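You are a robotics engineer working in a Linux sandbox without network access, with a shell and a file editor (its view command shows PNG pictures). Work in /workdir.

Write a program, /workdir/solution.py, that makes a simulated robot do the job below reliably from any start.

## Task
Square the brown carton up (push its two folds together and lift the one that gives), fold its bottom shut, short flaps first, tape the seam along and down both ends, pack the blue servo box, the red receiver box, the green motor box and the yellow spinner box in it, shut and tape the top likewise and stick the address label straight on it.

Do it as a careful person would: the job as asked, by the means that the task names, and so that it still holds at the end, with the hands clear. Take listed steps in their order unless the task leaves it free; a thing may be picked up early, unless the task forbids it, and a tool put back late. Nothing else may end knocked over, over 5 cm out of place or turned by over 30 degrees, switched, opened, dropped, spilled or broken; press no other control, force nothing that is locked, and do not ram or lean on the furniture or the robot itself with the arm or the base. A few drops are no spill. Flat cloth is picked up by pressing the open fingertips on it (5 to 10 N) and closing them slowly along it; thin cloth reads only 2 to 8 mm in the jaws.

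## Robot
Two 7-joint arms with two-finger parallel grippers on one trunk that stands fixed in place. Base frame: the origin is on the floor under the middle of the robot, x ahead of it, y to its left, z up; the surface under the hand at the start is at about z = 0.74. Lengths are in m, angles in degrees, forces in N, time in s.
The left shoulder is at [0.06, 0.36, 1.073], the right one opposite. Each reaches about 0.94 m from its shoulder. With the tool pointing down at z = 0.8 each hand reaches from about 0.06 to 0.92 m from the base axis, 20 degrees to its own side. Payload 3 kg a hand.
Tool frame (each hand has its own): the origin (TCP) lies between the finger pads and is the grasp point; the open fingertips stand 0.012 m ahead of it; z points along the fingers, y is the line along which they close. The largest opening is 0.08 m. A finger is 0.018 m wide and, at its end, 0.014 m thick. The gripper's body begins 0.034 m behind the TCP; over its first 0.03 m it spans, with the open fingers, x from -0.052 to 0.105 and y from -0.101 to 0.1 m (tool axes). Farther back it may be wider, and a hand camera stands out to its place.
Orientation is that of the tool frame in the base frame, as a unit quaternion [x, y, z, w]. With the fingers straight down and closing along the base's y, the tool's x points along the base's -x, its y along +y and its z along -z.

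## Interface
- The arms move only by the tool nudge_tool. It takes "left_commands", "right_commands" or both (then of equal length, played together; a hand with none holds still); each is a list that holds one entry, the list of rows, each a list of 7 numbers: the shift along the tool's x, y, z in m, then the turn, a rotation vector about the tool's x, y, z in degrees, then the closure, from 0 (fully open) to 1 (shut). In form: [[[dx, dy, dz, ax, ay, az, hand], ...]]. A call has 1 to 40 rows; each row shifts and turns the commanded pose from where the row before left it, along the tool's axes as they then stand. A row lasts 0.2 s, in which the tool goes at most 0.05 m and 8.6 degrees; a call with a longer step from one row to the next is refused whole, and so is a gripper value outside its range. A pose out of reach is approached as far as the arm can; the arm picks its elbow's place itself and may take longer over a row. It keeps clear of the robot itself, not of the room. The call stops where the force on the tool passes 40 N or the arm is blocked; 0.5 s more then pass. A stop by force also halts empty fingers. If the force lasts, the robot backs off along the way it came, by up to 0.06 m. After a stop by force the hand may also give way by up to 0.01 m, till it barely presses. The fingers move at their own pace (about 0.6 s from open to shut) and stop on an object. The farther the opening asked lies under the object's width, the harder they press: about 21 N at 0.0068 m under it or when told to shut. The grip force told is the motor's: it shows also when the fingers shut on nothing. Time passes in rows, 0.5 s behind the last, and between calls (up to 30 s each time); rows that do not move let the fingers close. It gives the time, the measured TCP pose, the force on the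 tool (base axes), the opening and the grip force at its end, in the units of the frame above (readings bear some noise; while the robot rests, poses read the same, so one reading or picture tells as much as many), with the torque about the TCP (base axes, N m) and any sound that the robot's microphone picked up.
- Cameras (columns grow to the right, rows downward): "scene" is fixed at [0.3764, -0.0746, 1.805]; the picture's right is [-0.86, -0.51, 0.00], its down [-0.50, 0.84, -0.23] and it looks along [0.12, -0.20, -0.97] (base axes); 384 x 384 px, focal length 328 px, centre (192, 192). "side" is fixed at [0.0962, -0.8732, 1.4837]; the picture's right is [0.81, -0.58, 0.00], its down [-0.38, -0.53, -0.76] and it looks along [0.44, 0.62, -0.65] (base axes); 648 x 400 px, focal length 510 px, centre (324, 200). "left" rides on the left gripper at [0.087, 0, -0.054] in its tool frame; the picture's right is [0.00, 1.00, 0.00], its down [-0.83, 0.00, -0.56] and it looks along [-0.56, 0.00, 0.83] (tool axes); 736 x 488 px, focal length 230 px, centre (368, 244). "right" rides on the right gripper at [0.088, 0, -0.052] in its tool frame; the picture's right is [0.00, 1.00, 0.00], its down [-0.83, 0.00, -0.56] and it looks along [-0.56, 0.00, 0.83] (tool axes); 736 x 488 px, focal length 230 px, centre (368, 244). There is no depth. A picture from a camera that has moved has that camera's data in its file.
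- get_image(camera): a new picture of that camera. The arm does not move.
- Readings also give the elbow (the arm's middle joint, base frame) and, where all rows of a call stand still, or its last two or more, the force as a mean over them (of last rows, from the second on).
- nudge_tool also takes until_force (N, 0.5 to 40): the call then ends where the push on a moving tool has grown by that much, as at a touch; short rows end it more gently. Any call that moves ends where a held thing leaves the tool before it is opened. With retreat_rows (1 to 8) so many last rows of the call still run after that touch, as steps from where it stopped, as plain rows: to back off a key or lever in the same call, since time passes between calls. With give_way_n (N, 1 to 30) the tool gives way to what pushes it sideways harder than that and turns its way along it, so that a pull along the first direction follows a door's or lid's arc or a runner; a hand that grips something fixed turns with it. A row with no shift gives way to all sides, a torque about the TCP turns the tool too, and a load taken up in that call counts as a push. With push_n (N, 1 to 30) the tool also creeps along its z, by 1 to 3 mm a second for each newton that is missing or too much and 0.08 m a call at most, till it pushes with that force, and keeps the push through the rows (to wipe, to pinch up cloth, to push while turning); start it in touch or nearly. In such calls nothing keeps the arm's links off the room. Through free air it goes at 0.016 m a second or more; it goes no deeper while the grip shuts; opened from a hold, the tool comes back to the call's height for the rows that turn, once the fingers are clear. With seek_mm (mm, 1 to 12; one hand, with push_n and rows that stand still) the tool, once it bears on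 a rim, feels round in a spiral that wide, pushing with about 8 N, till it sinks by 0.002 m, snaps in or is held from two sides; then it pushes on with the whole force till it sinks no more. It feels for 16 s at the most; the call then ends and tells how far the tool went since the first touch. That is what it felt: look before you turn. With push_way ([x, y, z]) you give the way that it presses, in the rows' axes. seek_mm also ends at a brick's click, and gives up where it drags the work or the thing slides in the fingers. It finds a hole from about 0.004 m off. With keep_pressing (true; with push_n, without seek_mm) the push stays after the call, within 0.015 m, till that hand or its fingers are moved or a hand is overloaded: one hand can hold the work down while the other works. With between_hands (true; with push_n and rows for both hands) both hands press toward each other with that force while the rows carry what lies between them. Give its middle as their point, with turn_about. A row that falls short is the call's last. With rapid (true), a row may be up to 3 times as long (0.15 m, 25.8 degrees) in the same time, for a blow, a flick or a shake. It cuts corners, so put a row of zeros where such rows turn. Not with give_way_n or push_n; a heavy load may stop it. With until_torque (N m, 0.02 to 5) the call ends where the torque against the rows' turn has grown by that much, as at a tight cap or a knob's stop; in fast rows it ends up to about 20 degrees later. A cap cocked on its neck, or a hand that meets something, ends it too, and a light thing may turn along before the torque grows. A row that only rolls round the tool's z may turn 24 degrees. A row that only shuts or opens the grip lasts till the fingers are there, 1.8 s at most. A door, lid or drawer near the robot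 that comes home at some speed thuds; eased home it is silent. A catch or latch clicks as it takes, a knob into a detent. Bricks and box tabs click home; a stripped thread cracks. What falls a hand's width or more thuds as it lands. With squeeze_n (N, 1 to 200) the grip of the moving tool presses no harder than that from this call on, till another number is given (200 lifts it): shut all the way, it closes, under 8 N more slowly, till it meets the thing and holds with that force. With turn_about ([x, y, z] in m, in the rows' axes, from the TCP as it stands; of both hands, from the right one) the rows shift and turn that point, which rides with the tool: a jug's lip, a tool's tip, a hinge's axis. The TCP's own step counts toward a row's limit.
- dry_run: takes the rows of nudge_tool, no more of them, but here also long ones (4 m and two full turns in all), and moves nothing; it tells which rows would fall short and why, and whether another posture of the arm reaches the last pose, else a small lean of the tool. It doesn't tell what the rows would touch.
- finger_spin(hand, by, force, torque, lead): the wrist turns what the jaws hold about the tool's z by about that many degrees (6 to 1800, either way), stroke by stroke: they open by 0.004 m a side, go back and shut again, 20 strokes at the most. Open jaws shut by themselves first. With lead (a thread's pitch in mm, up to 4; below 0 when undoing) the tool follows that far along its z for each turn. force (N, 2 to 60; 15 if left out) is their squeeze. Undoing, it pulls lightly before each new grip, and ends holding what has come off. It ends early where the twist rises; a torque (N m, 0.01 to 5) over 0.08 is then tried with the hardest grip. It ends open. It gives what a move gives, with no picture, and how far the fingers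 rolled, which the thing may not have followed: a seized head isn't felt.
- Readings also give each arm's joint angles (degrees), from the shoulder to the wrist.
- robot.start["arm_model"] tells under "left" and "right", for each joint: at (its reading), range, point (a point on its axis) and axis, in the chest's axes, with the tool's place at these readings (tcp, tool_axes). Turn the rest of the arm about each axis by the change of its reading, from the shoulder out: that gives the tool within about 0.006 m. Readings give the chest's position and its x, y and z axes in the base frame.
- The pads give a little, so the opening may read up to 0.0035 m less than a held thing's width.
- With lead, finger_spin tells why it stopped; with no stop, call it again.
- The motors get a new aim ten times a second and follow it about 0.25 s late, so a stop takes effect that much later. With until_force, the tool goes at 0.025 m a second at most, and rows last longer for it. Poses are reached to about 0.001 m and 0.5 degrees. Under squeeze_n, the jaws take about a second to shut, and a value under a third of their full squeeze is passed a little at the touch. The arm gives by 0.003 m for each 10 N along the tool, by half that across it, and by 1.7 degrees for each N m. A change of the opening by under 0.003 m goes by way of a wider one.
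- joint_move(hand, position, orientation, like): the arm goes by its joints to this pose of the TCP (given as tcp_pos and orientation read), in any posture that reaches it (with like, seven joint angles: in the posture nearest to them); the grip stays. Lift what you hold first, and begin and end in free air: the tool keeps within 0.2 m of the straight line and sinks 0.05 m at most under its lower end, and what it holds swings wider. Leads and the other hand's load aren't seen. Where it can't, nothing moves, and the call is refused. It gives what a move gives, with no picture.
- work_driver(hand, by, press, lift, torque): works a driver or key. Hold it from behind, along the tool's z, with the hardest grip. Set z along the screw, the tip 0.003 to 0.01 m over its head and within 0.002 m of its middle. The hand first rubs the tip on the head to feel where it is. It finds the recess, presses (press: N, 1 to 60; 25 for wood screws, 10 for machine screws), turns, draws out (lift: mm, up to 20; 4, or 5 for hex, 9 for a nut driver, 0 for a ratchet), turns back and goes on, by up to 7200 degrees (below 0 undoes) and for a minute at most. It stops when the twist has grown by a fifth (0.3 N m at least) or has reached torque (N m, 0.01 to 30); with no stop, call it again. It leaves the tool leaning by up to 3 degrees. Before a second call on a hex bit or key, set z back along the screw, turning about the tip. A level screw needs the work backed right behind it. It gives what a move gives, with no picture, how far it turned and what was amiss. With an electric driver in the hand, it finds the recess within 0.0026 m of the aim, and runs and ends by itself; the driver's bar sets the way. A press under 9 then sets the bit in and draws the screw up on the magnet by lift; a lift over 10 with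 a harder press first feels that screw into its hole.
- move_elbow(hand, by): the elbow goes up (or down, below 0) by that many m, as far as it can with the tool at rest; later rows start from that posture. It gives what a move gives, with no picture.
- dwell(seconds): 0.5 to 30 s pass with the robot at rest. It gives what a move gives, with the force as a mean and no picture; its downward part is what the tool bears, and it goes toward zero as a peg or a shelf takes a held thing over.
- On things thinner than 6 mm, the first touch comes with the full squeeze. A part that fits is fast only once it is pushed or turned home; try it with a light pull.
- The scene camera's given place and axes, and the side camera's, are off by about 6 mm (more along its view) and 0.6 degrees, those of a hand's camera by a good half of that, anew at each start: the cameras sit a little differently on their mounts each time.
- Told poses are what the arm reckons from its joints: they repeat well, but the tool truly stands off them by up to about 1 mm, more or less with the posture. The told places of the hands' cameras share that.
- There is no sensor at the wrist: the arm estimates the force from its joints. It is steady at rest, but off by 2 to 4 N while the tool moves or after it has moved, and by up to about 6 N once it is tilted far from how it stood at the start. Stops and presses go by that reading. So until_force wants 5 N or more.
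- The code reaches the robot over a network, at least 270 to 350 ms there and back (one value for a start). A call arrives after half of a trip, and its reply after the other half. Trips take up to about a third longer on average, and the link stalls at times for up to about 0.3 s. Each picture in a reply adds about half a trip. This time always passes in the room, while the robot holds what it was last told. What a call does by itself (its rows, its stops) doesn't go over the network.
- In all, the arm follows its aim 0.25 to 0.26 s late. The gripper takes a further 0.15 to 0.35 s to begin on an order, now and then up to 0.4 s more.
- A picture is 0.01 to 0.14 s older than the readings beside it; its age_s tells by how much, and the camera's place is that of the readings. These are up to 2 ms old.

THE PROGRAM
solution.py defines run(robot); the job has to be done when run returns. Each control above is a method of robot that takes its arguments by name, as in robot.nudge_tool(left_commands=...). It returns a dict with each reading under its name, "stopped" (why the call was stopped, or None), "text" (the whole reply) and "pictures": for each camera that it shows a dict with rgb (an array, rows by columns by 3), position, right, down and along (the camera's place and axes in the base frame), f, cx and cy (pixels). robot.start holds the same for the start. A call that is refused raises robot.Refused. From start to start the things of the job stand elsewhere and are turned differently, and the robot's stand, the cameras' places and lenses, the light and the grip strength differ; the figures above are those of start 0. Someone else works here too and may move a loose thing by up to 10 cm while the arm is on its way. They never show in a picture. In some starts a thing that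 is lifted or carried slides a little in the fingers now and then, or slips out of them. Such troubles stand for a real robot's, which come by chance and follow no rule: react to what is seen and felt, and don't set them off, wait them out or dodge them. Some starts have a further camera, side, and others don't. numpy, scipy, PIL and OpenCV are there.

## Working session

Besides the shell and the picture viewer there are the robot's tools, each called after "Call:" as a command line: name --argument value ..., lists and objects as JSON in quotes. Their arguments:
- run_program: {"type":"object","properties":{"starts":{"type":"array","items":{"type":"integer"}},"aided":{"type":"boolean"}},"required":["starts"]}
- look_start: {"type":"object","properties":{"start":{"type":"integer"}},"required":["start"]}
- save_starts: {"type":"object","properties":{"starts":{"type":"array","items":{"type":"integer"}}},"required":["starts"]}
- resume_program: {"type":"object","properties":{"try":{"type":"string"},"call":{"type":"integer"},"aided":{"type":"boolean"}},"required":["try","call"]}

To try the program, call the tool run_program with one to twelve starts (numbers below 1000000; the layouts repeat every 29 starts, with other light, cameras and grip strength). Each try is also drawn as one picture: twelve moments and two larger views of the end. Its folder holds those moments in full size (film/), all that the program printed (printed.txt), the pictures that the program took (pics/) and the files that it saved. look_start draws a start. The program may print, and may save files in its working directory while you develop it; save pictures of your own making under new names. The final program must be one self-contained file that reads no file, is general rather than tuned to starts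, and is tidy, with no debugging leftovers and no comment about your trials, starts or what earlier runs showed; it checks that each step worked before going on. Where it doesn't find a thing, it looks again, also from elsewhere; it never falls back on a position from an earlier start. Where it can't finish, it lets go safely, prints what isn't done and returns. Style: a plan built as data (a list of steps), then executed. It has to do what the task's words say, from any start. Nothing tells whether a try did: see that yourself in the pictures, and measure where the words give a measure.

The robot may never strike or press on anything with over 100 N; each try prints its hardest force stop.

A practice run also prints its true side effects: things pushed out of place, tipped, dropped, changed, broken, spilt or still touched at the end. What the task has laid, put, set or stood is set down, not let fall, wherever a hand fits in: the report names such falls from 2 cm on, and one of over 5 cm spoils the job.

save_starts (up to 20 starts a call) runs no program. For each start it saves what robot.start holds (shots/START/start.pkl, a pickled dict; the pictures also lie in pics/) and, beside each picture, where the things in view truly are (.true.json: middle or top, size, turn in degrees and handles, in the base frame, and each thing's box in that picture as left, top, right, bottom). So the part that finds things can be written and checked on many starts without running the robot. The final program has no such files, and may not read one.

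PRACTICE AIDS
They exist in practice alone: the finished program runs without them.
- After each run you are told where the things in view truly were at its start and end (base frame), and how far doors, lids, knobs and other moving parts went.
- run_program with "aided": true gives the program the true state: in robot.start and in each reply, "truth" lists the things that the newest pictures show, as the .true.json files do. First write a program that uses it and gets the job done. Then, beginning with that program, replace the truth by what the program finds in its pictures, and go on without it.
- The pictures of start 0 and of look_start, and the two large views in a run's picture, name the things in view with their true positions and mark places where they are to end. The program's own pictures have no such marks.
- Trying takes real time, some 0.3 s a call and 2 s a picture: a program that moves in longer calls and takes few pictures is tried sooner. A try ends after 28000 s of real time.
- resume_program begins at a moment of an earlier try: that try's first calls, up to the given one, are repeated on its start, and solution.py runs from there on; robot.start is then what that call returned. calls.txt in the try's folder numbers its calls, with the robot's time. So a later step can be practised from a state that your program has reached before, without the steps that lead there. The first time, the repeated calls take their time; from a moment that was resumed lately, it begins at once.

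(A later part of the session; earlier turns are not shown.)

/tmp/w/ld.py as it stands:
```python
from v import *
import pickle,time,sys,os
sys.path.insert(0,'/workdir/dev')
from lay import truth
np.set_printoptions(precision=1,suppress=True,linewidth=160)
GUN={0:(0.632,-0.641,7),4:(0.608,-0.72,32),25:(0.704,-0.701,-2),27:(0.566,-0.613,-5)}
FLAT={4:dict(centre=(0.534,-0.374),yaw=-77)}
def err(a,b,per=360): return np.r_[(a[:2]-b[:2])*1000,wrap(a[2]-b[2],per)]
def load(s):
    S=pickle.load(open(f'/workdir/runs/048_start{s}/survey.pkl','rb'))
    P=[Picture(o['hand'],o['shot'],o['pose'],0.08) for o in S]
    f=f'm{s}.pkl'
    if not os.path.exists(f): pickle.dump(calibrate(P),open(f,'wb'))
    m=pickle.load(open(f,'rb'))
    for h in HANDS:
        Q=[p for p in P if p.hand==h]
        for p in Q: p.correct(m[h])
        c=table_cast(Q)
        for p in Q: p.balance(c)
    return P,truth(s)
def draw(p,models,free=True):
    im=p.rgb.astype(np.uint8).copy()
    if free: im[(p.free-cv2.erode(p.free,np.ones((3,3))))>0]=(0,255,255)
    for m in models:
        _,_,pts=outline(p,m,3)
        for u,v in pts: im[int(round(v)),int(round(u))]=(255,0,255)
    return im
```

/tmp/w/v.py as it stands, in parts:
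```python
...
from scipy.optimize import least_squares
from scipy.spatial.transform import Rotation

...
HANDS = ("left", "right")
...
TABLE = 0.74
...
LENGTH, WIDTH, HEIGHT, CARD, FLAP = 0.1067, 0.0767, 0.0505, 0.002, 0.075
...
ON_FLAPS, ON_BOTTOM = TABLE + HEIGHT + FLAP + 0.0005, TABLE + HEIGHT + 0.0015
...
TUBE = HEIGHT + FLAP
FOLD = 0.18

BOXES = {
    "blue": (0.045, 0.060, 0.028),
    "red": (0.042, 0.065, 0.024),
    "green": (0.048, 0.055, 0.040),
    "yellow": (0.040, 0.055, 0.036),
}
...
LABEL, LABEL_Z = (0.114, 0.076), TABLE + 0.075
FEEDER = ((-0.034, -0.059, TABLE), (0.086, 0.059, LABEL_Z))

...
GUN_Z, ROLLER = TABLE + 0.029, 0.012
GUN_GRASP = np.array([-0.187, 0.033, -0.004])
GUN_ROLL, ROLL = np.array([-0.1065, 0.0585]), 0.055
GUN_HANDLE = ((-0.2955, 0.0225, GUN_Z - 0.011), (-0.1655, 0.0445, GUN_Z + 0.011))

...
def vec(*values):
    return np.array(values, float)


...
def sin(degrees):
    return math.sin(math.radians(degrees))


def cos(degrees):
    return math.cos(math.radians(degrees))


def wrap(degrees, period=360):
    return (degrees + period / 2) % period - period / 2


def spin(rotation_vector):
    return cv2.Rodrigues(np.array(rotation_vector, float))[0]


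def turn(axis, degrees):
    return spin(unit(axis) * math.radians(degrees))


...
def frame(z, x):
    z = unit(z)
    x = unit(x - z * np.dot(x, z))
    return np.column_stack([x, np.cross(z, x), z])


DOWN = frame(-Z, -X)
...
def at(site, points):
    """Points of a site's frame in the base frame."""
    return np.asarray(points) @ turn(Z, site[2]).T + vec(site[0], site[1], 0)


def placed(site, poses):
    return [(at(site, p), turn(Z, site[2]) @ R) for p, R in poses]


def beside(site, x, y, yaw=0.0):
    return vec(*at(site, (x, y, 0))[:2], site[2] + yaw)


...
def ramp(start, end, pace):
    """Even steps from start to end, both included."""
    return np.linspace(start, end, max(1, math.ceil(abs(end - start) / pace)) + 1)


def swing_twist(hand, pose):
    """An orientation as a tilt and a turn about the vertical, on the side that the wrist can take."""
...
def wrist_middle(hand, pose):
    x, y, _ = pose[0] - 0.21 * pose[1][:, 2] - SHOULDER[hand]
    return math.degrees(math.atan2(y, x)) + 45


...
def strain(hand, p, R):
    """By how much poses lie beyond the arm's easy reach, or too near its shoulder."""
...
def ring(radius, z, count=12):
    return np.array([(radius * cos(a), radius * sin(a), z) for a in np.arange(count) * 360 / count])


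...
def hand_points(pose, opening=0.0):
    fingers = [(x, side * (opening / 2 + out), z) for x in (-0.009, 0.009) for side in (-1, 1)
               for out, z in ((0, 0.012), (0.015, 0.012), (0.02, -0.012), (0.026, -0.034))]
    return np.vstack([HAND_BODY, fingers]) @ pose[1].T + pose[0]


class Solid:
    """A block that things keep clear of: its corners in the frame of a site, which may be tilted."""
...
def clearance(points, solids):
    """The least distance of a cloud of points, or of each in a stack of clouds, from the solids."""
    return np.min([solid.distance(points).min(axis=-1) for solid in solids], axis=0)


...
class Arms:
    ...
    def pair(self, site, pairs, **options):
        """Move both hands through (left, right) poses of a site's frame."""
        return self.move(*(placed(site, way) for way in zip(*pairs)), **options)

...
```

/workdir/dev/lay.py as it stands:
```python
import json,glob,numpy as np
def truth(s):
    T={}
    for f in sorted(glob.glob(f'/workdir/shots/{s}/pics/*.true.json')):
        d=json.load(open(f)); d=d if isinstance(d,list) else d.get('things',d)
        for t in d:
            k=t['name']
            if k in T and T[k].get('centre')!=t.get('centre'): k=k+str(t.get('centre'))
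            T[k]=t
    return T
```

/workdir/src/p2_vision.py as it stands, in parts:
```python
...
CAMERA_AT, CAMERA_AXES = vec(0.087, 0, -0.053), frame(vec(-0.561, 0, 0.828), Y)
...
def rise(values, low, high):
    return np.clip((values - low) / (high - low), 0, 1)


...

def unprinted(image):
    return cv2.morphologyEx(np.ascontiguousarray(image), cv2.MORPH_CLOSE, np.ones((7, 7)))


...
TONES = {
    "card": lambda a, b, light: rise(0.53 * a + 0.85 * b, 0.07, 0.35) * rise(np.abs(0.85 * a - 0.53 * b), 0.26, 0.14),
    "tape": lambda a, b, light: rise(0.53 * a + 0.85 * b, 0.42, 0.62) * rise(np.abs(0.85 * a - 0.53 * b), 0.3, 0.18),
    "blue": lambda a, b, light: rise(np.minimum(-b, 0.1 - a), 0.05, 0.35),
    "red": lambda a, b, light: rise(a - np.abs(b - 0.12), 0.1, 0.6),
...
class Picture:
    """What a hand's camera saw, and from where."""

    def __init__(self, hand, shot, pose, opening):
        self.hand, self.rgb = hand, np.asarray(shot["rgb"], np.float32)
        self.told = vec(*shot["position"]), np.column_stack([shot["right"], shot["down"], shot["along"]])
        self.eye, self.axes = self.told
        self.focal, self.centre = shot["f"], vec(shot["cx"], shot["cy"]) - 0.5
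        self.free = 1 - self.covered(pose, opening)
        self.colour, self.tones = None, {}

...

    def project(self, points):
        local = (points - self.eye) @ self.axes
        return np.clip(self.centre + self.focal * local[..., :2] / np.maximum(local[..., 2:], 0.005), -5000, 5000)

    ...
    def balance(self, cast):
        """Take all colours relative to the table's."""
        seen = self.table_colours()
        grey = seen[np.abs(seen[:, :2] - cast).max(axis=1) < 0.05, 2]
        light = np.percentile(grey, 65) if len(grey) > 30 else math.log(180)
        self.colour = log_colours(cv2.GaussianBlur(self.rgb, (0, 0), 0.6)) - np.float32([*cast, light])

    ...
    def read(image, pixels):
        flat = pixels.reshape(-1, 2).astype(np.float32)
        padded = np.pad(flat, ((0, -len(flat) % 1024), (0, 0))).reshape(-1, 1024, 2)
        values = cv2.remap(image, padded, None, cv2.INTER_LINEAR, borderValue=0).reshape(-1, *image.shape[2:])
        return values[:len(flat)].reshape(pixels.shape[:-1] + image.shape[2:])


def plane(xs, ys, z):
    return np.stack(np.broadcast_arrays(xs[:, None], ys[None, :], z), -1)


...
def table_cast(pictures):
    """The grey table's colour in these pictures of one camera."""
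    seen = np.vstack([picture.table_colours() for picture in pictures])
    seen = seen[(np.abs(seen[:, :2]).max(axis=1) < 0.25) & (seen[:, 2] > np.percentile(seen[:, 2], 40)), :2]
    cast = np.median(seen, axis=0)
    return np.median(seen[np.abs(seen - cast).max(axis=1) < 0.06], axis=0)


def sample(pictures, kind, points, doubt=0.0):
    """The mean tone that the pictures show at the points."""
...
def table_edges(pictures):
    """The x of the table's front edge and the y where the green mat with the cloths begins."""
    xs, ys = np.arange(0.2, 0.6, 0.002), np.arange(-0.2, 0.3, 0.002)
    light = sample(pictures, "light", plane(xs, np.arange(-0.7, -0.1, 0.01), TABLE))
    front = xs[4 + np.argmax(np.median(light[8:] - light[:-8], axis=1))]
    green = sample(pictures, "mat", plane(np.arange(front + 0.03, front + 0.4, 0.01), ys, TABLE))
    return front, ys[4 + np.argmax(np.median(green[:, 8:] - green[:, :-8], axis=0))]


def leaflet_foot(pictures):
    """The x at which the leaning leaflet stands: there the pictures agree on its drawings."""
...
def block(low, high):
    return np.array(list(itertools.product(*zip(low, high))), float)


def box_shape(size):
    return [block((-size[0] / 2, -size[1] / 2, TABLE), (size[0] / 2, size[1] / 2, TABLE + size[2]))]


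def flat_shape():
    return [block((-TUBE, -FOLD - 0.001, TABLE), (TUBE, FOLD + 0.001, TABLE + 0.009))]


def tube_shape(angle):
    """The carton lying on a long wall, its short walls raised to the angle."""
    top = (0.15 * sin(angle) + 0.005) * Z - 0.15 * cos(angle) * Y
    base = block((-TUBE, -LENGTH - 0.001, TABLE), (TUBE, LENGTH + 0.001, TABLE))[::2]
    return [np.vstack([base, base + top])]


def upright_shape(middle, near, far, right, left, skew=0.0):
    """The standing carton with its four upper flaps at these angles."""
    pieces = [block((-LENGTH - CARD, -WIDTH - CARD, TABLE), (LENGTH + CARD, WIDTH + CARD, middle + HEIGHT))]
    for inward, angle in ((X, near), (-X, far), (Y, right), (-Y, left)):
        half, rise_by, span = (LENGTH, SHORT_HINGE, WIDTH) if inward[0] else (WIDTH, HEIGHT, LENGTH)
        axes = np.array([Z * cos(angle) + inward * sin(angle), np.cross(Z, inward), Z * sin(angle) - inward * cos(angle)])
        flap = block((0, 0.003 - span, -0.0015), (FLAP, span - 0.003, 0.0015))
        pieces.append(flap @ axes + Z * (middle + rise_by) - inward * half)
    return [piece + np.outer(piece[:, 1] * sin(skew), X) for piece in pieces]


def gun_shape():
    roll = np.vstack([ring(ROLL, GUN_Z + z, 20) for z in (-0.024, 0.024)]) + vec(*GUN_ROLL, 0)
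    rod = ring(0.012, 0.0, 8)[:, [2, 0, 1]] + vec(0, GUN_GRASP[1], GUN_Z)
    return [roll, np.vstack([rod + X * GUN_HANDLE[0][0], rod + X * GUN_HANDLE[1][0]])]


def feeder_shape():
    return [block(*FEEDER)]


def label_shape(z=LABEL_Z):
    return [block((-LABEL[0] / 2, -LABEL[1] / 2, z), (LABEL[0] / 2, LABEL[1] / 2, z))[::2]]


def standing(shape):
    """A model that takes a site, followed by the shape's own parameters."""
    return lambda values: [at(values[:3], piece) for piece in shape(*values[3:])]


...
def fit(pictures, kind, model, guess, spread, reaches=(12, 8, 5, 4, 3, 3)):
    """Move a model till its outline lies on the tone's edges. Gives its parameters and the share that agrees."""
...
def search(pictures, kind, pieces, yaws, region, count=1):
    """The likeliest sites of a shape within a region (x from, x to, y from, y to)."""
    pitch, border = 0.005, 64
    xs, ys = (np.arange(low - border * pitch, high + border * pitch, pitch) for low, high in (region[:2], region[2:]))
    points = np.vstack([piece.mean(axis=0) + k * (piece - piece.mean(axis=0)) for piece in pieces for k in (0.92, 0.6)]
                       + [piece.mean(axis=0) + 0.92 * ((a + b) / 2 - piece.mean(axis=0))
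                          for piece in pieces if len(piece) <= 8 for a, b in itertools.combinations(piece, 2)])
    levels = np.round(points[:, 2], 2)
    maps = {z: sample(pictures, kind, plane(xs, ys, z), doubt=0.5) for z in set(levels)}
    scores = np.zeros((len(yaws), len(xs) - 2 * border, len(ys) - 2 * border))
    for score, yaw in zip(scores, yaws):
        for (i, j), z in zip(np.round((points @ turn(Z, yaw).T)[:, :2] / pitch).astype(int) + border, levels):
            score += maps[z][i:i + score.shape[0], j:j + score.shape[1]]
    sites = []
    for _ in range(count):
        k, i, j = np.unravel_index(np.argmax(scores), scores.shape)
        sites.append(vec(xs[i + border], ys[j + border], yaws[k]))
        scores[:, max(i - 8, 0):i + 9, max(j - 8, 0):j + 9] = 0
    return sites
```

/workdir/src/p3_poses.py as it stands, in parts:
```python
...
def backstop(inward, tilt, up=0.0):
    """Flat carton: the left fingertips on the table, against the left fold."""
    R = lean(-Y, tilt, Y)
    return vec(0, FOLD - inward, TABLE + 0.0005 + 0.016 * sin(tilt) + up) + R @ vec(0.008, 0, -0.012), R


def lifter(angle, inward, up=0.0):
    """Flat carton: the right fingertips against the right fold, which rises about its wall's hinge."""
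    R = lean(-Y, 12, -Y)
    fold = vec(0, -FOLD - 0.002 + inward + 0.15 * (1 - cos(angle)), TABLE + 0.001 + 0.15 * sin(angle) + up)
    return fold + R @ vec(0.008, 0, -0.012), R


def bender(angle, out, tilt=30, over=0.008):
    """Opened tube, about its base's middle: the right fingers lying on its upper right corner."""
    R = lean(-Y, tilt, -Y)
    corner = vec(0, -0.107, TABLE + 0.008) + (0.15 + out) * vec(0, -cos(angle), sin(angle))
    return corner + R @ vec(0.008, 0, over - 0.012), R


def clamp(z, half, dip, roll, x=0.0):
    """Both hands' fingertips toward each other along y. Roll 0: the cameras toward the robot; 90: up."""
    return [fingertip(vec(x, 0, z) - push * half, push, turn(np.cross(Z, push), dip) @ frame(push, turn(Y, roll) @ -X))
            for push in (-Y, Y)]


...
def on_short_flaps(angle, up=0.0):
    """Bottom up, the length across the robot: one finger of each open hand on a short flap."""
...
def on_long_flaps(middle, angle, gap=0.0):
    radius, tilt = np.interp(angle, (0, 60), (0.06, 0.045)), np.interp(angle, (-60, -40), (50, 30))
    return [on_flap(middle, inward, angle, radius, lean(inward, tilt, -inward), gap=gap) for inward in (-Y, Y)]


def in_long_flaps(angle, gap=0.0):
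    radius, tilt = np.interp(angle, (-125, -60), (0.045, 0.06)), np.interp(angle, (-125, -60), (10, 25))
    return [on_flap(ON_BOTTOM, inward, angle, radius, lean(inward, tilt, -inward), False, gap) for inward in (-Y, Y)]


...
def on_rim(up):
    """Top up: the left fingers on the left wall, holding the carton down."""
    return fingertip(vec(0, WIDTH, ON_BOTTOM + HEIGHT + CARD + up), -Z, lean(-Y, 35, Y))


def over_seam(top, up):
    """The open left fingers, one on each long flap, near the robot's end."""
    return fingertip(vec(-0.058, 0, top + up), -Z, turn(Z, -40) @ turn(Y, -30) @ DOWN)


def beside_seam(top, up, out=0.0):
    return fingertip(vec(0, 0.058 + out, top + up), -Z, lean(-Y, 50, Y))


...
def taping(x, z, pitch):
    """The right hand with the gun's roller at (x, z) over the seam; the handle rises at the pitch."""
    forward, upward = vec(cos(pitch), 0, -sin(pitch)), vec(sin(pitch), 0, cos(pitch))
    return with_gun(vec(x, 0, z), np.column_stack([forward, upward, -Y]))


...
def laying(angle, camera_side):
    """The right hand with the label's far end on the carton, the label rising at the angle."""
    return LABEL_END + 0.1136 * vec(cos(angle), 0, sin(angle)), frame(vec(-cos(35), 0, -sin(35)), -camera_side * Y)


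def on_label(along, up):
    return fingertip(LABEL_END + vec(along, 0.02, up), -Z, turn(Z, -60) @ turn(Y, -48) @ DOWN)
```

View /tmp/a.png

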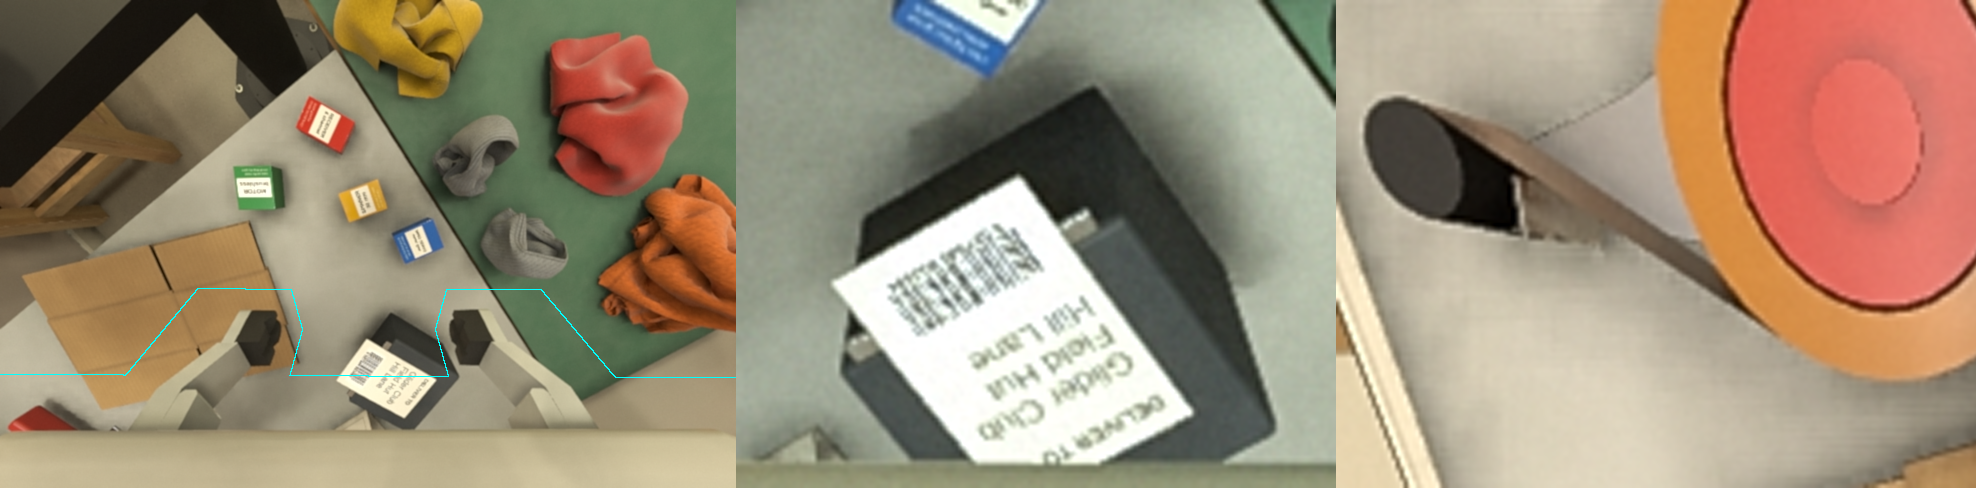

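```bash
cd /workdir; for d in runs/0[01]*; do if grep -q "def fin(C,lean" $d/solution.py 2>/dev/null; then echo $d; fi; done; d=$(for d in runs/0[01]*; do if grep -q "fin(C(108,-0.003),30)" $d/solution.py 2>/dev/null; then echo $d; fi; done | tail -1); cut -c1-150 $d/printed.txt | sed 's/Bb=[^ ]* //; s/[FLRB][bt]=[^ ]* //g'; d=$(for d in runs/0[01]*; do if grep -q "(45,10),(60,25),(75,28)" $d/solution.py 2>/dev/null; then echo $d; fi; done | tail -1); echo $d; cut -c1-150 $d/printed.txt | sed 's/[FLRB][bt]=[^ ]* //g' | tail -24
```

```text
runs/017_start10
   T : C[0.539, -0.305, 0.746] y-90 t0 Bw=74 Lw=106 Rw=106 
[1] t30 |R 539,-374,903 e1,1,3 F-2,0,8 w0.0
   T : C[0.539, -0.306, 0.742] y-90 t0 Bw=74 Lw=106 Rw=106 
[2] t32 |R 539,-369,900 e1,2,5 F-2,-0,11 w0.0
   T : C[0.539, -0.31, 0.743] y-90 t0 Bw=70 Lw=110 Rw=110 
[3] t37 |L 499,97,999 e-1,-3,-1 F-3,-2,-1 w0.0
   T : C[0.539, -0.311, 0.742] y-90 t0 Bw=70 Lw=110 Rw=110 
[5]120 t39 |R 539,-340,886 e1,4,4 F-1,2,9 w0.0
   T : C[0.539, -0.311, 0.742] y-90 t0 Bw=58 Lw=122 Rw=122 
[6]135 t41 |R 539,-314,866 e1,-1,6 F-2,-8,16 w0.0
   T : C[0.54, -0.313, 0.742] y-90 t0 Bw=45 Lw=135 Rw=135 
[7]148 t42 |R 542,-308,866 e4,-16,33 F-0,1,9 w12.0 STOP stopped in row 3 (right hand): the force on the tool passed its limit at 47 N (the readings ar
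   T : C[0.538, -0.307, 0.742] y-90 t0 Bw=45 Lw=135 Rw=135 
[9]back t44 |R 542,-307,866 e3,35,-19 F-2,1,5 w0.2 STOP stopped in row 2 (right hand): the force on the tool passed its limit at 40 N (the readings ar
   T : C[0.541, -0.306, 0.742] y-90 t0 Bw=45 Lw=135 Rw=135 
[10]back t47 |R 537,-391,906 e-1,-1,-0 F-1,2,0 w0.0
   T : C[0.538, -0.312, 0.742] y-90 t0 Bw=79 Lw=101 Rw=101 
[11]back t50 |R 538,-471,901 e-1,-1,-1 F-2,2,1 w0.0
   T : C[0.538, -0.312, 0.742] y-90 t0 Bw=92 Rw=88 
[12] t51 |R 537,-521,952 e-1,-0,0 F-1,2,-0 w0.0
   T : C[0.538, -0.312, 0.742] y-90 t0 Bw=92 Rw=88 
runs/009_start10
[4] t10 |R 537,-531,770 e-1,-2,0 F-0,-3,-1 w0.0
   T : C[0.538, -0.269, 0.746] y-90 t2 Bw=178 Lw=2 
[5] t11 |L 539,-154,754 e1,4,0 F-5,13,4 w0.0 |R 537,-531,771 e-1,-4,1 F-0,-8,-1 w0.0
   T : C[0.539, -0.269, 0.746] y-90 t3 Bw=178 Lw=2 
[6] t12 |L 539,-154,754 e1,6,0 F-4,15,4 w0.0 |R 536,-531,771 e-2,-7,1 F-1,-14,1 w0.0
   T : C[0.538, -0.269, 0.746] y-90 t3 Bw=178 Lw=2 
[7] t13 |L 540,-154,753 e2,8,-0 F-5,19,4 w0.0 |R 536,-531,771 e-2,-8,1 F0,-19,2 w0.0
   T : C[0.539, -0.269, 0.742] y-90 t0 Bw=172 Lw=8 
[8] t17 |L 540,-154,753 e2,3,-0 F-3,10,4 w0.0 |R 538,-511,830 e-1,-2,0 F-1,-6,1 w0.0
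   T : C[0.54, -0.27, 0.742] y-90 t0 Bw=148 Lw=32 
[9]tilt t18 |L 539,-154,754 e1,2,-0 F-2,5,2 w0.0 |R 537,-511,830 e-1,-1,1 F-1,-5,1 w0.0
[10]a45 t20 |R 538,-487,861 e-0,-1,1 F0,-4,1 w0.0
   T : C[0.538, -0.272, 0.742] y-90 t0 Bw=132 Lw=48 
[11]tilt t21 |L 538,-153,755 e0,0,0 F-4,2,4 w0.0 |R 538,-487,861 e-0,-1,1 F-2,-4,1 w0.0
[12]a60 t23 |R 537,-455,885 e-1,-0,0 F0,-1,-0 w0.0
   T : C[0.538, -0.272, 0.745] y-90 t2 Bw=115 Lw=65 
[13]tilt t24 |L 538,-154,755 e0,-0,0 F-4,1,2 w0.0 |R 537,-455,885 e-1,-1,1 F-0,-2,2 w0.0
[14]a75 t25 |R 537,-419,899 e-1,-0,-1 F0,-2,-1 w0.0
   T : C[0.538, -0.273, 0.746] y-90 t2 Bw=100 Lw=80 
[15]tilt t26 |L 538,-154,755 e0,-0,0 F-4,-0,3 w0.0 |R 537,-419,899 e-1,-0,-0 F0,-1,-1 w0.0
[16]a90 t28 |R 538,-379,905 e-1,0,0 F-1,-4,0 w0.0
   T : C[0.539, -0.305, 0.746] y-90 t0 Bw=74 Lw=106 
[19]back t32 |R 538,-458,899 e0,-4,14 F-6,-9,32 w0.0
   T : C[0.539, -0.299, 0.742] y-90 t0 Bw=109 Lw=71 
```

```bash
cd /workdir/src && python3 - <<'EOF'
s=open('p1_base.py').read()
s=s.replace("FEEDER = ((-0.034, -0.059, TABLE), (0.086, 0.059, LABEL_Z))","FEEDER = ((-0.026, -0.059, TABLE), (0.082, 0.059, TABLE + 0.072))")
s=s.replace("GUN_ROLL, ROLL = np.array([-0.1065, 0.0585]), 0.055","GUN_ROLL, ROLL = np.array([-0.105, 0.06]), 0.0535")
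s=s.replace("GUN_HANDLE = ((-0.2955, 0.0225, GUN_Z - 0.011), (-0.1655, 0.0445, GUN_Z + 0.011))","GUN_HANDLE = ((-0.2935, 0.0233, GUN_Z - 0.016), (-0.1655, 0.0432, GUN_Z + 0.015))")
s=s.replace("FOLD = 0.18\n","")
open('p1_base.py','w').write(s)

s=open('p2_vision.py').read()
a=s.index("    def __init__(self, hand, shot, pose, opening):"); b=s.index("    def project(self")
s=s[:a]+'''    def __init__(self, hand, shot, opening, mount):
        self.hand, self.rgb = hand, np.asarray(shot["rgb"], np.float32)
        self.told = vec(*shot["position"]), np.column_stack([shot["right"], shot["down"], shot["along"]])
        self.focal, self.centre = shot["f"], vec(shot["cx"], shot["cy"]) - 0.5
        self.colour, self.tones = None, {}
        self.correct(mount)
        self.free = np.ones(self.rgb.shape[:2], np.uint8)
        fingers = [[(x, side * (opening / 2 + out), z) for x, outs, z in ((0.011, (-0.003, 0.02), 0.015), (0.015, (0, 0.032), -0.034))
                    for out in outs] + [(-0.011, side * (opening / 2 - 0.003), 0.015)] for side in (-1, 1)]
        for part in fingers + [block((-0.05, -0.12, -0.06), (0.034, 0.12, -0.034))]:
            corners = self.told[0] + (np.array(part) - CAMERA_AT) @ CAMERA_AXES @ self.told[1].T
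            cv2.fillConvexPoly(self.free, cv2.convexHull(self.project(corners).astype(np.int32)), 0)

    def correct(self, mount):
        """Apply the camera's offset and turn on its mount, both in its own axes."""
        self.eye, self.axes = self.told[0] + self.told[1] @ mount[:3], self.told[1] @ spin(mount[3:])

'''+s[b:]
s=s.replace('''    "card": lambda a, b, light: rise(0.53 * a + 0.85 * b, 0.07, 0.35) * rise(np.abs(0.85 * a - 0.53 * b), 0.26, 0.14),
    "tape": lambda a, b, light: rise(0.53 * a + 0.85 * b, 0.42, 0.62) * rise(np.abs(0.85 * a - 0.53 * b), 0.3, 0.18),
''','''    "card": lambda a, b, light: rise(brown(a, b), 0.07, 0.35) * rise(brown(a, b), 0.8, 0.6),
    "tape": lambda a, b, light: rise(brown(a, b), 0.42, 0.62),
    "table": lambda a, b, light: rise(np.abs(brown(a, b) - 0.15), 0.07, 0.13) * rise(light, -0.8, -0.45),
''')
s=s.replace('''def unprinted(''','''def brown(a, b):
    return (0.53 * a + 0.85 * b) * rise(np.abs(0.85 * a - 0.53 * b), 0.3, 0.15)


def unprinted(''')
s=s.replace('''    light = sample(pictures, "light", plane(xs, np.arange(-0.7, -0.1, 0.01), TABLE))
    front = xs[4 + np.argmax(np.median(light[8:] - light[:-8], axis=1))]''','''    table = sample(pictures, "table", plane(xs, np.arange(-0.7, -0.1, 0.01), TABLE))
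    front = xs[4 + np.argmax(np.median(table[8:] - table[:-8], axis=1))]''')
a=s.index("def flat_shape"); b=s.index("def upright_shape")
s=s[:a]+'''def tube_shape(angle):
    """The carton lying on a long wall, about that wall's middle, its short walls raised to the angle."""
    top = (0.15 * sin(angle) + 0.005) * Z - 0.15 * cos(angle) * Y
    bases = [block((-x, -y, TABLE), (x, y, TABLE))[::2]
             for x, y in ((HEIGHT, 0.105 + 0.0035 * sin(angle)), (TUBE, 0.102 + 0.0055 * sin(angle)))]
    return [np.vstack([base, base + top]) for base in bases]


'''+s[b:]
a=s.index("    roll = np.vstack([ring(ROLL"); b=s.index("def feeder_shape")
s=s[:a]+'''    return [np.vstack([ring(ROLL, GUN_Z + z, 20) for z in (-0.023, 0.023)]) + vec(*GUN_ROLL, 0), block(*GUN_HANDLE)]


'''+s[b:]
s=s.replace('''def label_shape(z=LABEL_Z):
    return [block((-LABEL[0] / 2, -LABEL[1] / 2, z), (LABEL[0] / 2, LABEL[1] / 2, z))[::2]]''','''def label_shape(z=LABEL_Z - 0.001):
    x, y = LABEL[0] / 2 + 0.0007, LABEL[1] / 2 + 0.0007
    return [block((-x, -y, z), (x, y, z))[::2]]''')
s=s.replace("pitch, border = 0.005, 64","pitch, border = 0.005, 66")
open('p2_vision.py','w').write(s)

s=open('p3_poses.py').read()
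s=s.replace('''"""Flat carton: the left fingertips on the table, against the left fold."""''','''"""Lying carton: the left fingertips on the table, against the left fold."""''').replace("vec(0, FOLD - inward,","vec(0, 0.105 - inward,")
s=s.replace('''"""Flat carton: the right fingertips''','''"""Lying carton: the right fingertips''').replace("vec(0, -FOLD - 0.002 + inward + 0.15 * (1 - cos(angle)),","vec(0, -0.107 + inward - 0.15 * cos(angle),")
s=s.replace('''"""Opened tube, about its base's middle: the right''','''"""Lying carton: the right''')
open('p3_poses.py','w').write(s)
EOF
cat > p4_bench.py <<'EOF'

# ---------------------------------------------------------------- where to work

def filled(pieces):
    """Points all over the pieces."""
    return np.vstack([a + (b - a) * np.linspace(0, 1, 2 + int(np.linalg.norm(b - a) / 0.025))[:, None]
                      for piece in pieces for a, b in itertools.combinations(piece, 2)])


def thinned(points, pitch=0.012):
    return points[np.unique(np.round(points / pitch), axis=0, return_index=True)[1]]


class Stage:
    """The room that the hands and the carton need at one place of work, in the carton's frame."""

    def __init__(self, wish, footing, pieces, pairs=(), left=(), right=()):
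        self.wish, self.footing = vec(*wish), footing
        self.poses = {"left": [*left, *(pair[0] for pair in pairs)], "right": [*right, *(pair[1] for pair in pairs)]}
        points = np.vstack([filled(pieces)] + [hand_points(pose) for hand in HANDS for pose in self.poses[hand]])
        self.points = thinned(points[(points[:, 2] < TABLE + 0.11) | (points[:, 0] > 0.16)])

    def costs(self, bench, sites):
        """How unfit each of these sites, all of one yaw, is for the work."""
        shifts, yaw = (sites * (1, 1, 0))[:, None], (0, 0, sites[0, 2])
        room = clearance(at(yaw, self.points) + shifts, bench.fixtures())
        cost = 4 * np.maximum(0.025 - room, 0) + 12 * np.maximum(0.006 - room, 0)
        for hand in HANDS:
            p, R = map(np.array, zip(*placed(yaw, self.poses[hand])))
            cost += 8 * np.maximum(strain(hand, p + shifts, R).max(axis=1), 0)
        cost += 4 * np.maximum(bench.front + self.footing - sites[:, 0], 0)
        return cost + np.linalg.norm((sites - self.wish) * (0.5, 1, 0.002), axis=1)

    def cost(self, bench, site):
        return self.costs(bench, vec(*site[:3])[None])[0]

    def best_site(self, bench, extra=lambda sites: 0):
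        grids = [self.wish + plane(ramp(-0.09, 0.09, 0.01), ramp(-0.09, 0.06, 0.01), yaw).reshape(-1, 3) for yaw in (-10, -5, 0, 5, 10)]
        return np.vstack(grids)[np.argmin(np.concatenate([self.costs(bench, sites) + extra(sites) for sites in grids]))]


def tape_poses(top):
    return [taping(LENGTH + 0.022, top - 0.055, 112), taping(LENGTH, top, 110), taping(-LENGTH - 0.01, top, 20),
            taping(-LENGTH - 0.01, top - 0.055, 20), taping(-LENGTH - 0.05, top - 0.055, 55)]


def stages():
    """The places where the carton is opened, where its bottom is shut, where it is packed, and labelled."""
    high, low = ON_FLAPS + HEIGHT + CARD, ON_BOTTOM + HEIGHT + CARD
    return {
        "lying": Stage((0.53, -0.32, 0), 0.09, tube_shape(2) + tube_shape(90) + tube_shape(135),
                       [(backstop(-0.012, 8), lifter(0, -0.012)), (backstop(0, 28), bender(135, 0)),
                        clamp(TABLE + 0.108, LENGTH + 0.03, 35, 0), clamp(TABLE + 0.108, LENGTH, 35, 0)]),
        "bottom up": Stage((0.565, -0.31, 0), 0.115, [np.vstack([ring(0.135, z) for z in (TABLE, high)])],
                           [clamp(ON_FLAPS, LENGTH + 0.03, 15, 90), placed((0, 0, 90), on_short_flaps(-25)),
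                            on_long_flaps(ON_FLAPS, -25), clamp(ON_FLAPS - 0.015, WIDTH + 0.02, 35, -90),
                            clamp(ON_FLAPS - 0.015, WIDTH, 35, -90)],
                           [over_seam(high, 0), beside_seam(high, 0)], tape_poses(high)),
        "top up": Stage((0.545, -0.315, 0), 0.105, upright_shape(ON_BOTTOM, -60, -25, -125, -125),
                        [clamp(ON_BOTTOM + 0.015, WIDTH + out, 28, 90) for out in (0, 0.03)]
                        + [in_long_flaps(-125), on_long_flaps(ON_BOTTOM, -78)],
                        [on_rim(0), over_seam(low, 0), beside_seam(low, 0)], tape_poses(low)),
        "label": Stage((0.535, -0.315, 0), 0.08, upright_shape(ON_BOTTOM, 90, 90, 90, 90), [],
                       [on_label(0.015, 0), on_label(0.1, 0)], [laying(angle, 1) for angle in (47, 12)]),
    }


class Box:
    def __init__(self, site, size):
        self.site, self.size = vec(*site), size

    def solid(self):
        return Solid(self.site, *box_shape(self.size)[0][[0, -1]])

    def grasp(self, quarter, tilt, askew=0):
        """The hand's pose on the box, the width that it grips, and the box's extent along the hand's x."""
        R = turn(Z, self.site[2] + 90 * quarter + askew) @ DOWN @ turn(Y, tilt)
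        return (vec(*self.site[:2], TABLE + self.size[2] - 0.001), R), self.size[1 - quarter % 2], self.size[quarter % 2]


class Bench:
    """What is known of the table and the things on it."""

    def __init__(self, front, mat, leaflet):
        self.front, self.mat, self.leaflet = front, mat, leaflet
        self.feeder = self.gun = None
        self.boxes = {}

    def fixtures(self, gun=True):
        solids = [Solid((self.leaflet, 0, 0), (0, -0.8, TABLE), (0.1, -0.2, TABLE + 0.3), tilt=30), Solid(self.feeder, *FEEDER),
                  Solid(self.feeder, (-LABEL[0] / 2, -0.046, LABEL_Z - 0.006), (LABEL[0] / 2, 0.046, LABEL_Z + 0.002))]
        if gun:
            x, y = GUN_ROLL
            solids += [Solid(self.gun, (x - a, y - b, TABLE), (x + a, y + b, GUN_Z + 0.029)) for a, b in ((0.055, 0.03), (0.03, 0.055))]
            solids += [Solid(self.gun, (-0.07, -0.013, TABLE), (0.013, 0.03, GUN_Z + 0.029)), Solid(self.gun, *GUN_HANDLE)]
        return solids

    def others(self, name):
        return [box.solid() for other, box in self.boxes.items() if other != name]

    def best_grasp(self, box, solids, tilts):
        """The grasp with most room and easiest reach: (shortfall, quarter turns, tilt, askew)."""
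        cloths, ranked = Solid((0, self.mat, 0), (0, 0.025, TABLE), (1.2, 0.5, TABLE + 0.085)), []
        for quarter, tilt, askew in itertools.product(range(4), tilts, (0, -12, 12)):
            pose, width, _ = box.grasp(quarter, tilt, askew)
            points = hand_points(pose, min(width + 0.022, 0.08))
            points = np.vstack([points, points + Z * 0.03])
            twist = abs(swing_twist("right", pose)[1] - wrist_middle("right", pose))
            shortfall = (max(0.005 - clearance(points, solids), 0) + max(strain("right", *pose) - 0.012, 0)
                         + max(twist - 150, 0) * 0.002 + 0.1 * max(-clearance(points, [cloths]) - 0.01, 0))
            wish = (max(0.015 - clearance(points, solids + [cloths]), 0) * 0.1 + 2e-5 * (abs(tilt - tilts[0]) + 4 * abs(askew))
                    + 0.02 * width + 3e-6 * twist)
            ranked.append((shortfall + wish, shortfall, quarter, tilt, askew))
        return min(ranked)[1:]

    def slide(self, start, goal):
        """The sites through which the flat carton is best pushed from one site to another."""
        points, fixtures = thinned(filled(tube_shape(2))), self.fixtures()
        first, last = beside(start, 0, -0.075), beside(goal, 0, -0.075)
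        ways = [np.vstack([np.linspace(first, first + (last - first) * shares + vec(*detour, 0), 7),
                           np.linspace(first + (last - first) * shares + vec(*detour, 0), last, 7)[1:]])
                for shares in ((0.5, 0.5, 0.5), (0.7, 0.7, 0.1), (0.1, 0.1, 0.9), (1, 0, 0.5), (0, 1, 0.5))
                for detour in ((0, 0), (-0.025, 0), (0, 0.02), (0, -0.02))]

        def cost(way):
            room = clearance(np.array([at(beside(site, 0, 0.075), points) for site in way]), fixtures)
            return np.sum(np.maximum(0.015 - room, 0)) + 0.05 * np.linalg.norm(np.diff(way[:, :2], axis=0), axis=1).sum()

        return [beside(site, 0, 0.075) for site in min(ways, key=cost)]

    def spot_for(self, name, grasp, busy, carton):
        """A site to put a box down, out of the busy points, from which it can be packed later."""
        box, (quarter, tilt, askew) = self.boxes[name], grasp
        solids = self.fixtures() + self.others(name)
        grid = plane(ramp(self.front + 0.04, 0.84, 0.015), ramp(-0.78, self.mat - 0.04, 0.015), TABLE + 0.02).reshape(-1, 3)
        room = np.minimum(clearance(grid[:, None], solids), cKDTree(busy[:, :2]).query(grid[:, :2])[0])
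        costs = 6 * np.maximum(0.06 - room, 0) + 0.3 * np.linalg.norm(grid[:, :2] - box.site[:2], axis=1)
        ranked = []
        for index in np.argsort(costs)[:60]:
            for heading in (0, 90, 180, -90):
                moved_box = Box((*grid[index, :2], heading - 90 * quarter), box.size)
                pose, width, _ = moved_box.grasp(quarter, tilt)
                shortfall = (max(0.008 - clearance(hand_points(pose, width + 0.015), solids), 0) + max(strain("right", *pose) - 0.01, 0)
                             + max(0.014 - clearance(busy, [moved_box.solid()]), 0)
                             + max(0.012 - clearance(filled(box_shape(box.size)) @ turn(Z, moved_box.site[2]).T + grid[index] * (1, 1, 0), solids), 0))
                ranked.append((costs[index] + 30 * shortfall + 1e-4 * abs(wrap(moved_box.site[2] - box.site[2])), moved_box))
        ranked = sorted(ranked, key=lambda entry: entry[0])[:12]
        return min(ranked, key=lambda entry: entry[0] + 20 * self.best_grasp(entry[1], solids + carton, PACKING_TILTS)[0])[1]


PACKING_TILTS, ANY_TILTS = (22, 12, 30), (10, 0, 22, -12, 34)

EOF
sed -i 's/^from scipy.spatial.transform import Rotation/from scipy.spatial import cKDTree\nfrom scipy.spatial.transform import Rotation/' p1_base.py
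cat p1_base.py p2_vision.py p3_poses.py p4_bench.py > /tmp/w/v.py; cd /tmp/w
sed -i "s/P=\[Picture(o\['hand'\],o\['shot'\],o\['pose'\],0.08) for o in S\]/P=[Picture(o['hand'],o['shot'],0.08,np.zeros(6)) for o in S]/; s/    m=pickle.load(open(f,'rb'))/    m=pickle.load(open(f,'rb')); P=[Picture(o['hand'],o['shot'],0.08,m[o['hand']]) for o in S]/" ld.py
cat > all29.py <<'EOF'
# rough bench for all 29 layouts from the start pictures and the truth
from ld import *
out={}
for s in range(29):
    S=pickle.load(open(f'/workdir/shots/{s}/start.pkl','rb')); T=truth(s)
    P=[Picture(h,S['pictures'][h],0.08,np.zeros(6)) for h in S['pictures']]
    for p in P:
        if p.hand not in HANDS: p.free[:]=1
        p.balance(table_cast([p]))
    front,mat=table_edges(P); lf=leaflet_foot(P)
    reg=(front,front+0.5,-0.8,mat)
    t=T.get('brown carton')
    flat=vec(*t['centre'][:2],t['yaw']+90) if t else fit(P,'card',standing(tube_shape),(*search(P,'card',tube_shape(2),np.arange(-90,90,6),reg)[0],2),(.02,.02,10,.1))[0][:3]
    t=T.get('red tape gun')
    if t: gun=beside((*t['centre'][:2],t['yaw']),0.1415,-0.0505); q=1
    else: gun,q=fit(P,'gun',standing(gun_shape),search(P,'gun',gun_shape(),np.arange(-60,60,6),(front,front+0.6,-0.95,-0.3))[0],(.02,.02,10))
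    t=T['address label']; fd=vec(*t['centre'][:2],t['yaw']+90)
    bx={n:vec(*t['centre'][:2],t['yaw']) for n in BOXES for k,t in T.items() if k.startswith(n) and k.endswith('box')}
    out[s]=dict(front=front,mat=mat,leaflet=lf,flat=flat,gun=gun,feeder=fd,boxes=bx)
    f=lambda v:f'{v[0]:.2f},{v[1]:.2f},{v[2]:.0f}'
    print(s,f'front {front:.3f} mat {mat:.2f} lf {lf:.2f} d {lf-front:.2f} gun',f(gun),round(q,1),len(bx))
pickle.dump(out,open('all29.pkl','wb'))
EOF
python3 all29.py
```

```text
0 front 0.354 mat 0.07 lf 0.88 d 0.53 gun 0.79,-0.67,7 0.4 4
1 front 0.338 mat 0.07 lf 0.80 d 0.46 gun 0.73,-0.69,9 0.6 4
2 front 0.354 mat 0.02 lf 0.81 d 0.46 gun 0.73,-0.74,-0 0.5 4
3 front 0.346 mat -0.02 lf 0.76 d 0.41 gun 0.71,-0.87,-11 0.5 4
4 front 0.352 mat -0.03 lf 0.84 d 0.49 gun 0.76,-0.69,31 0.6 4
5 front 0.454 mat 0.07 lf 0.89 d 0.44 gun 0.81,-0.67,-1 0.4 4
6 front 0.352 mat 0.07 lf 0.81 d 0.46 gun 0.75,-0.72,-7 0.3 4
7 front 0.452 mat 0.07 lf 0.92 d 0.46 gun 0.87,-0.67,14 0.6 4
8 front 0.360 mat 0.02 lf 0.82 d 0.46 gun 0.79,-0.74,16 0.7 4
9 front 0.400 mat 0.08 lf 0.87 d 0.47 gun 0.82,-0.65,6 0.6 4
10 front 0.346 mat 0.07 lf 0.80 d 0.45 gun 0.73,-0.69,10 1 4
11 front 0.450 mat -0.03 lf 0.90 d 0.45 gun 0.83,-0.74,22 0.4 4
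12 front 0.446 mat -0.03 lf 0.87 d 0.43 gun 0.83,-0.73,17 0.6 4
13 front 0.344 mat 0.08 lf 0.78 d 0.43 gun 0.75,-0.64,20 0.5 4
14 front 0.346 mat 0.07 lf 0.82 d 0.47 gun 0.69,-0.76,-1 0.7 4
15 front 0.350 mat 0.07 lf 0.77 d 0.42 gun 0.70,-0.74,-13 1 4
16 front 0.448 mat 0.07 lf 1.05 d 0.60 gun 0.80,-0.66,8 0.7 4
17 front 0.348 mat 0.02 lf 0.79 d 0.44 gun 0.75,-0.75,-3 0.3 4
18 front 0.354 mat 0.07 lf 0.81 d 0.45 gun 0.74,-0.69,-0 0.5 4
19 front 0.450 mat 0.07 lf 0.91 d 0.46 gun 0.80,-0.74,4 0.7 4
20 front 0.394 mat 0.07 lf 0.84 d 0.45 gun 0.77,-0.69,10 0.6 4
21 front 0.346 mat 0.08 lf 0.82 d 0.47 gun 0.77,-0.69,10 0.8 4
22 front 0.348 mat 0.06 lf 0.79 d 0.44 gun 0.69,-0.67,-1 0.6 4
23 front 0.350 mat 0.06 lf 0.82 d 0.47 gun 0.73,-0.69,8 0.5 4
24 front 0.350 mat 0.06 lf 0.76 d 0.41 gun 0.71,-0.74,1 0.5 4
25 front 0.448 mat 0.08 lf 0.92 d 0.47 gun 0.84,-0.76,-2 1 4
26 front 0.340 mat 0.06 lf 0.77 d 0.43 gun 0.72,-0.69,11 0.5 4
27 front 0.348 mat 0.07 lf 0.76 d 0.41 gun 0.71,-0.66,-1 0.4 4
28 front 0.448 mat 0.07 lf 0.92 d 0.47 gun 0.83,-0.68,10 0.5 4
```

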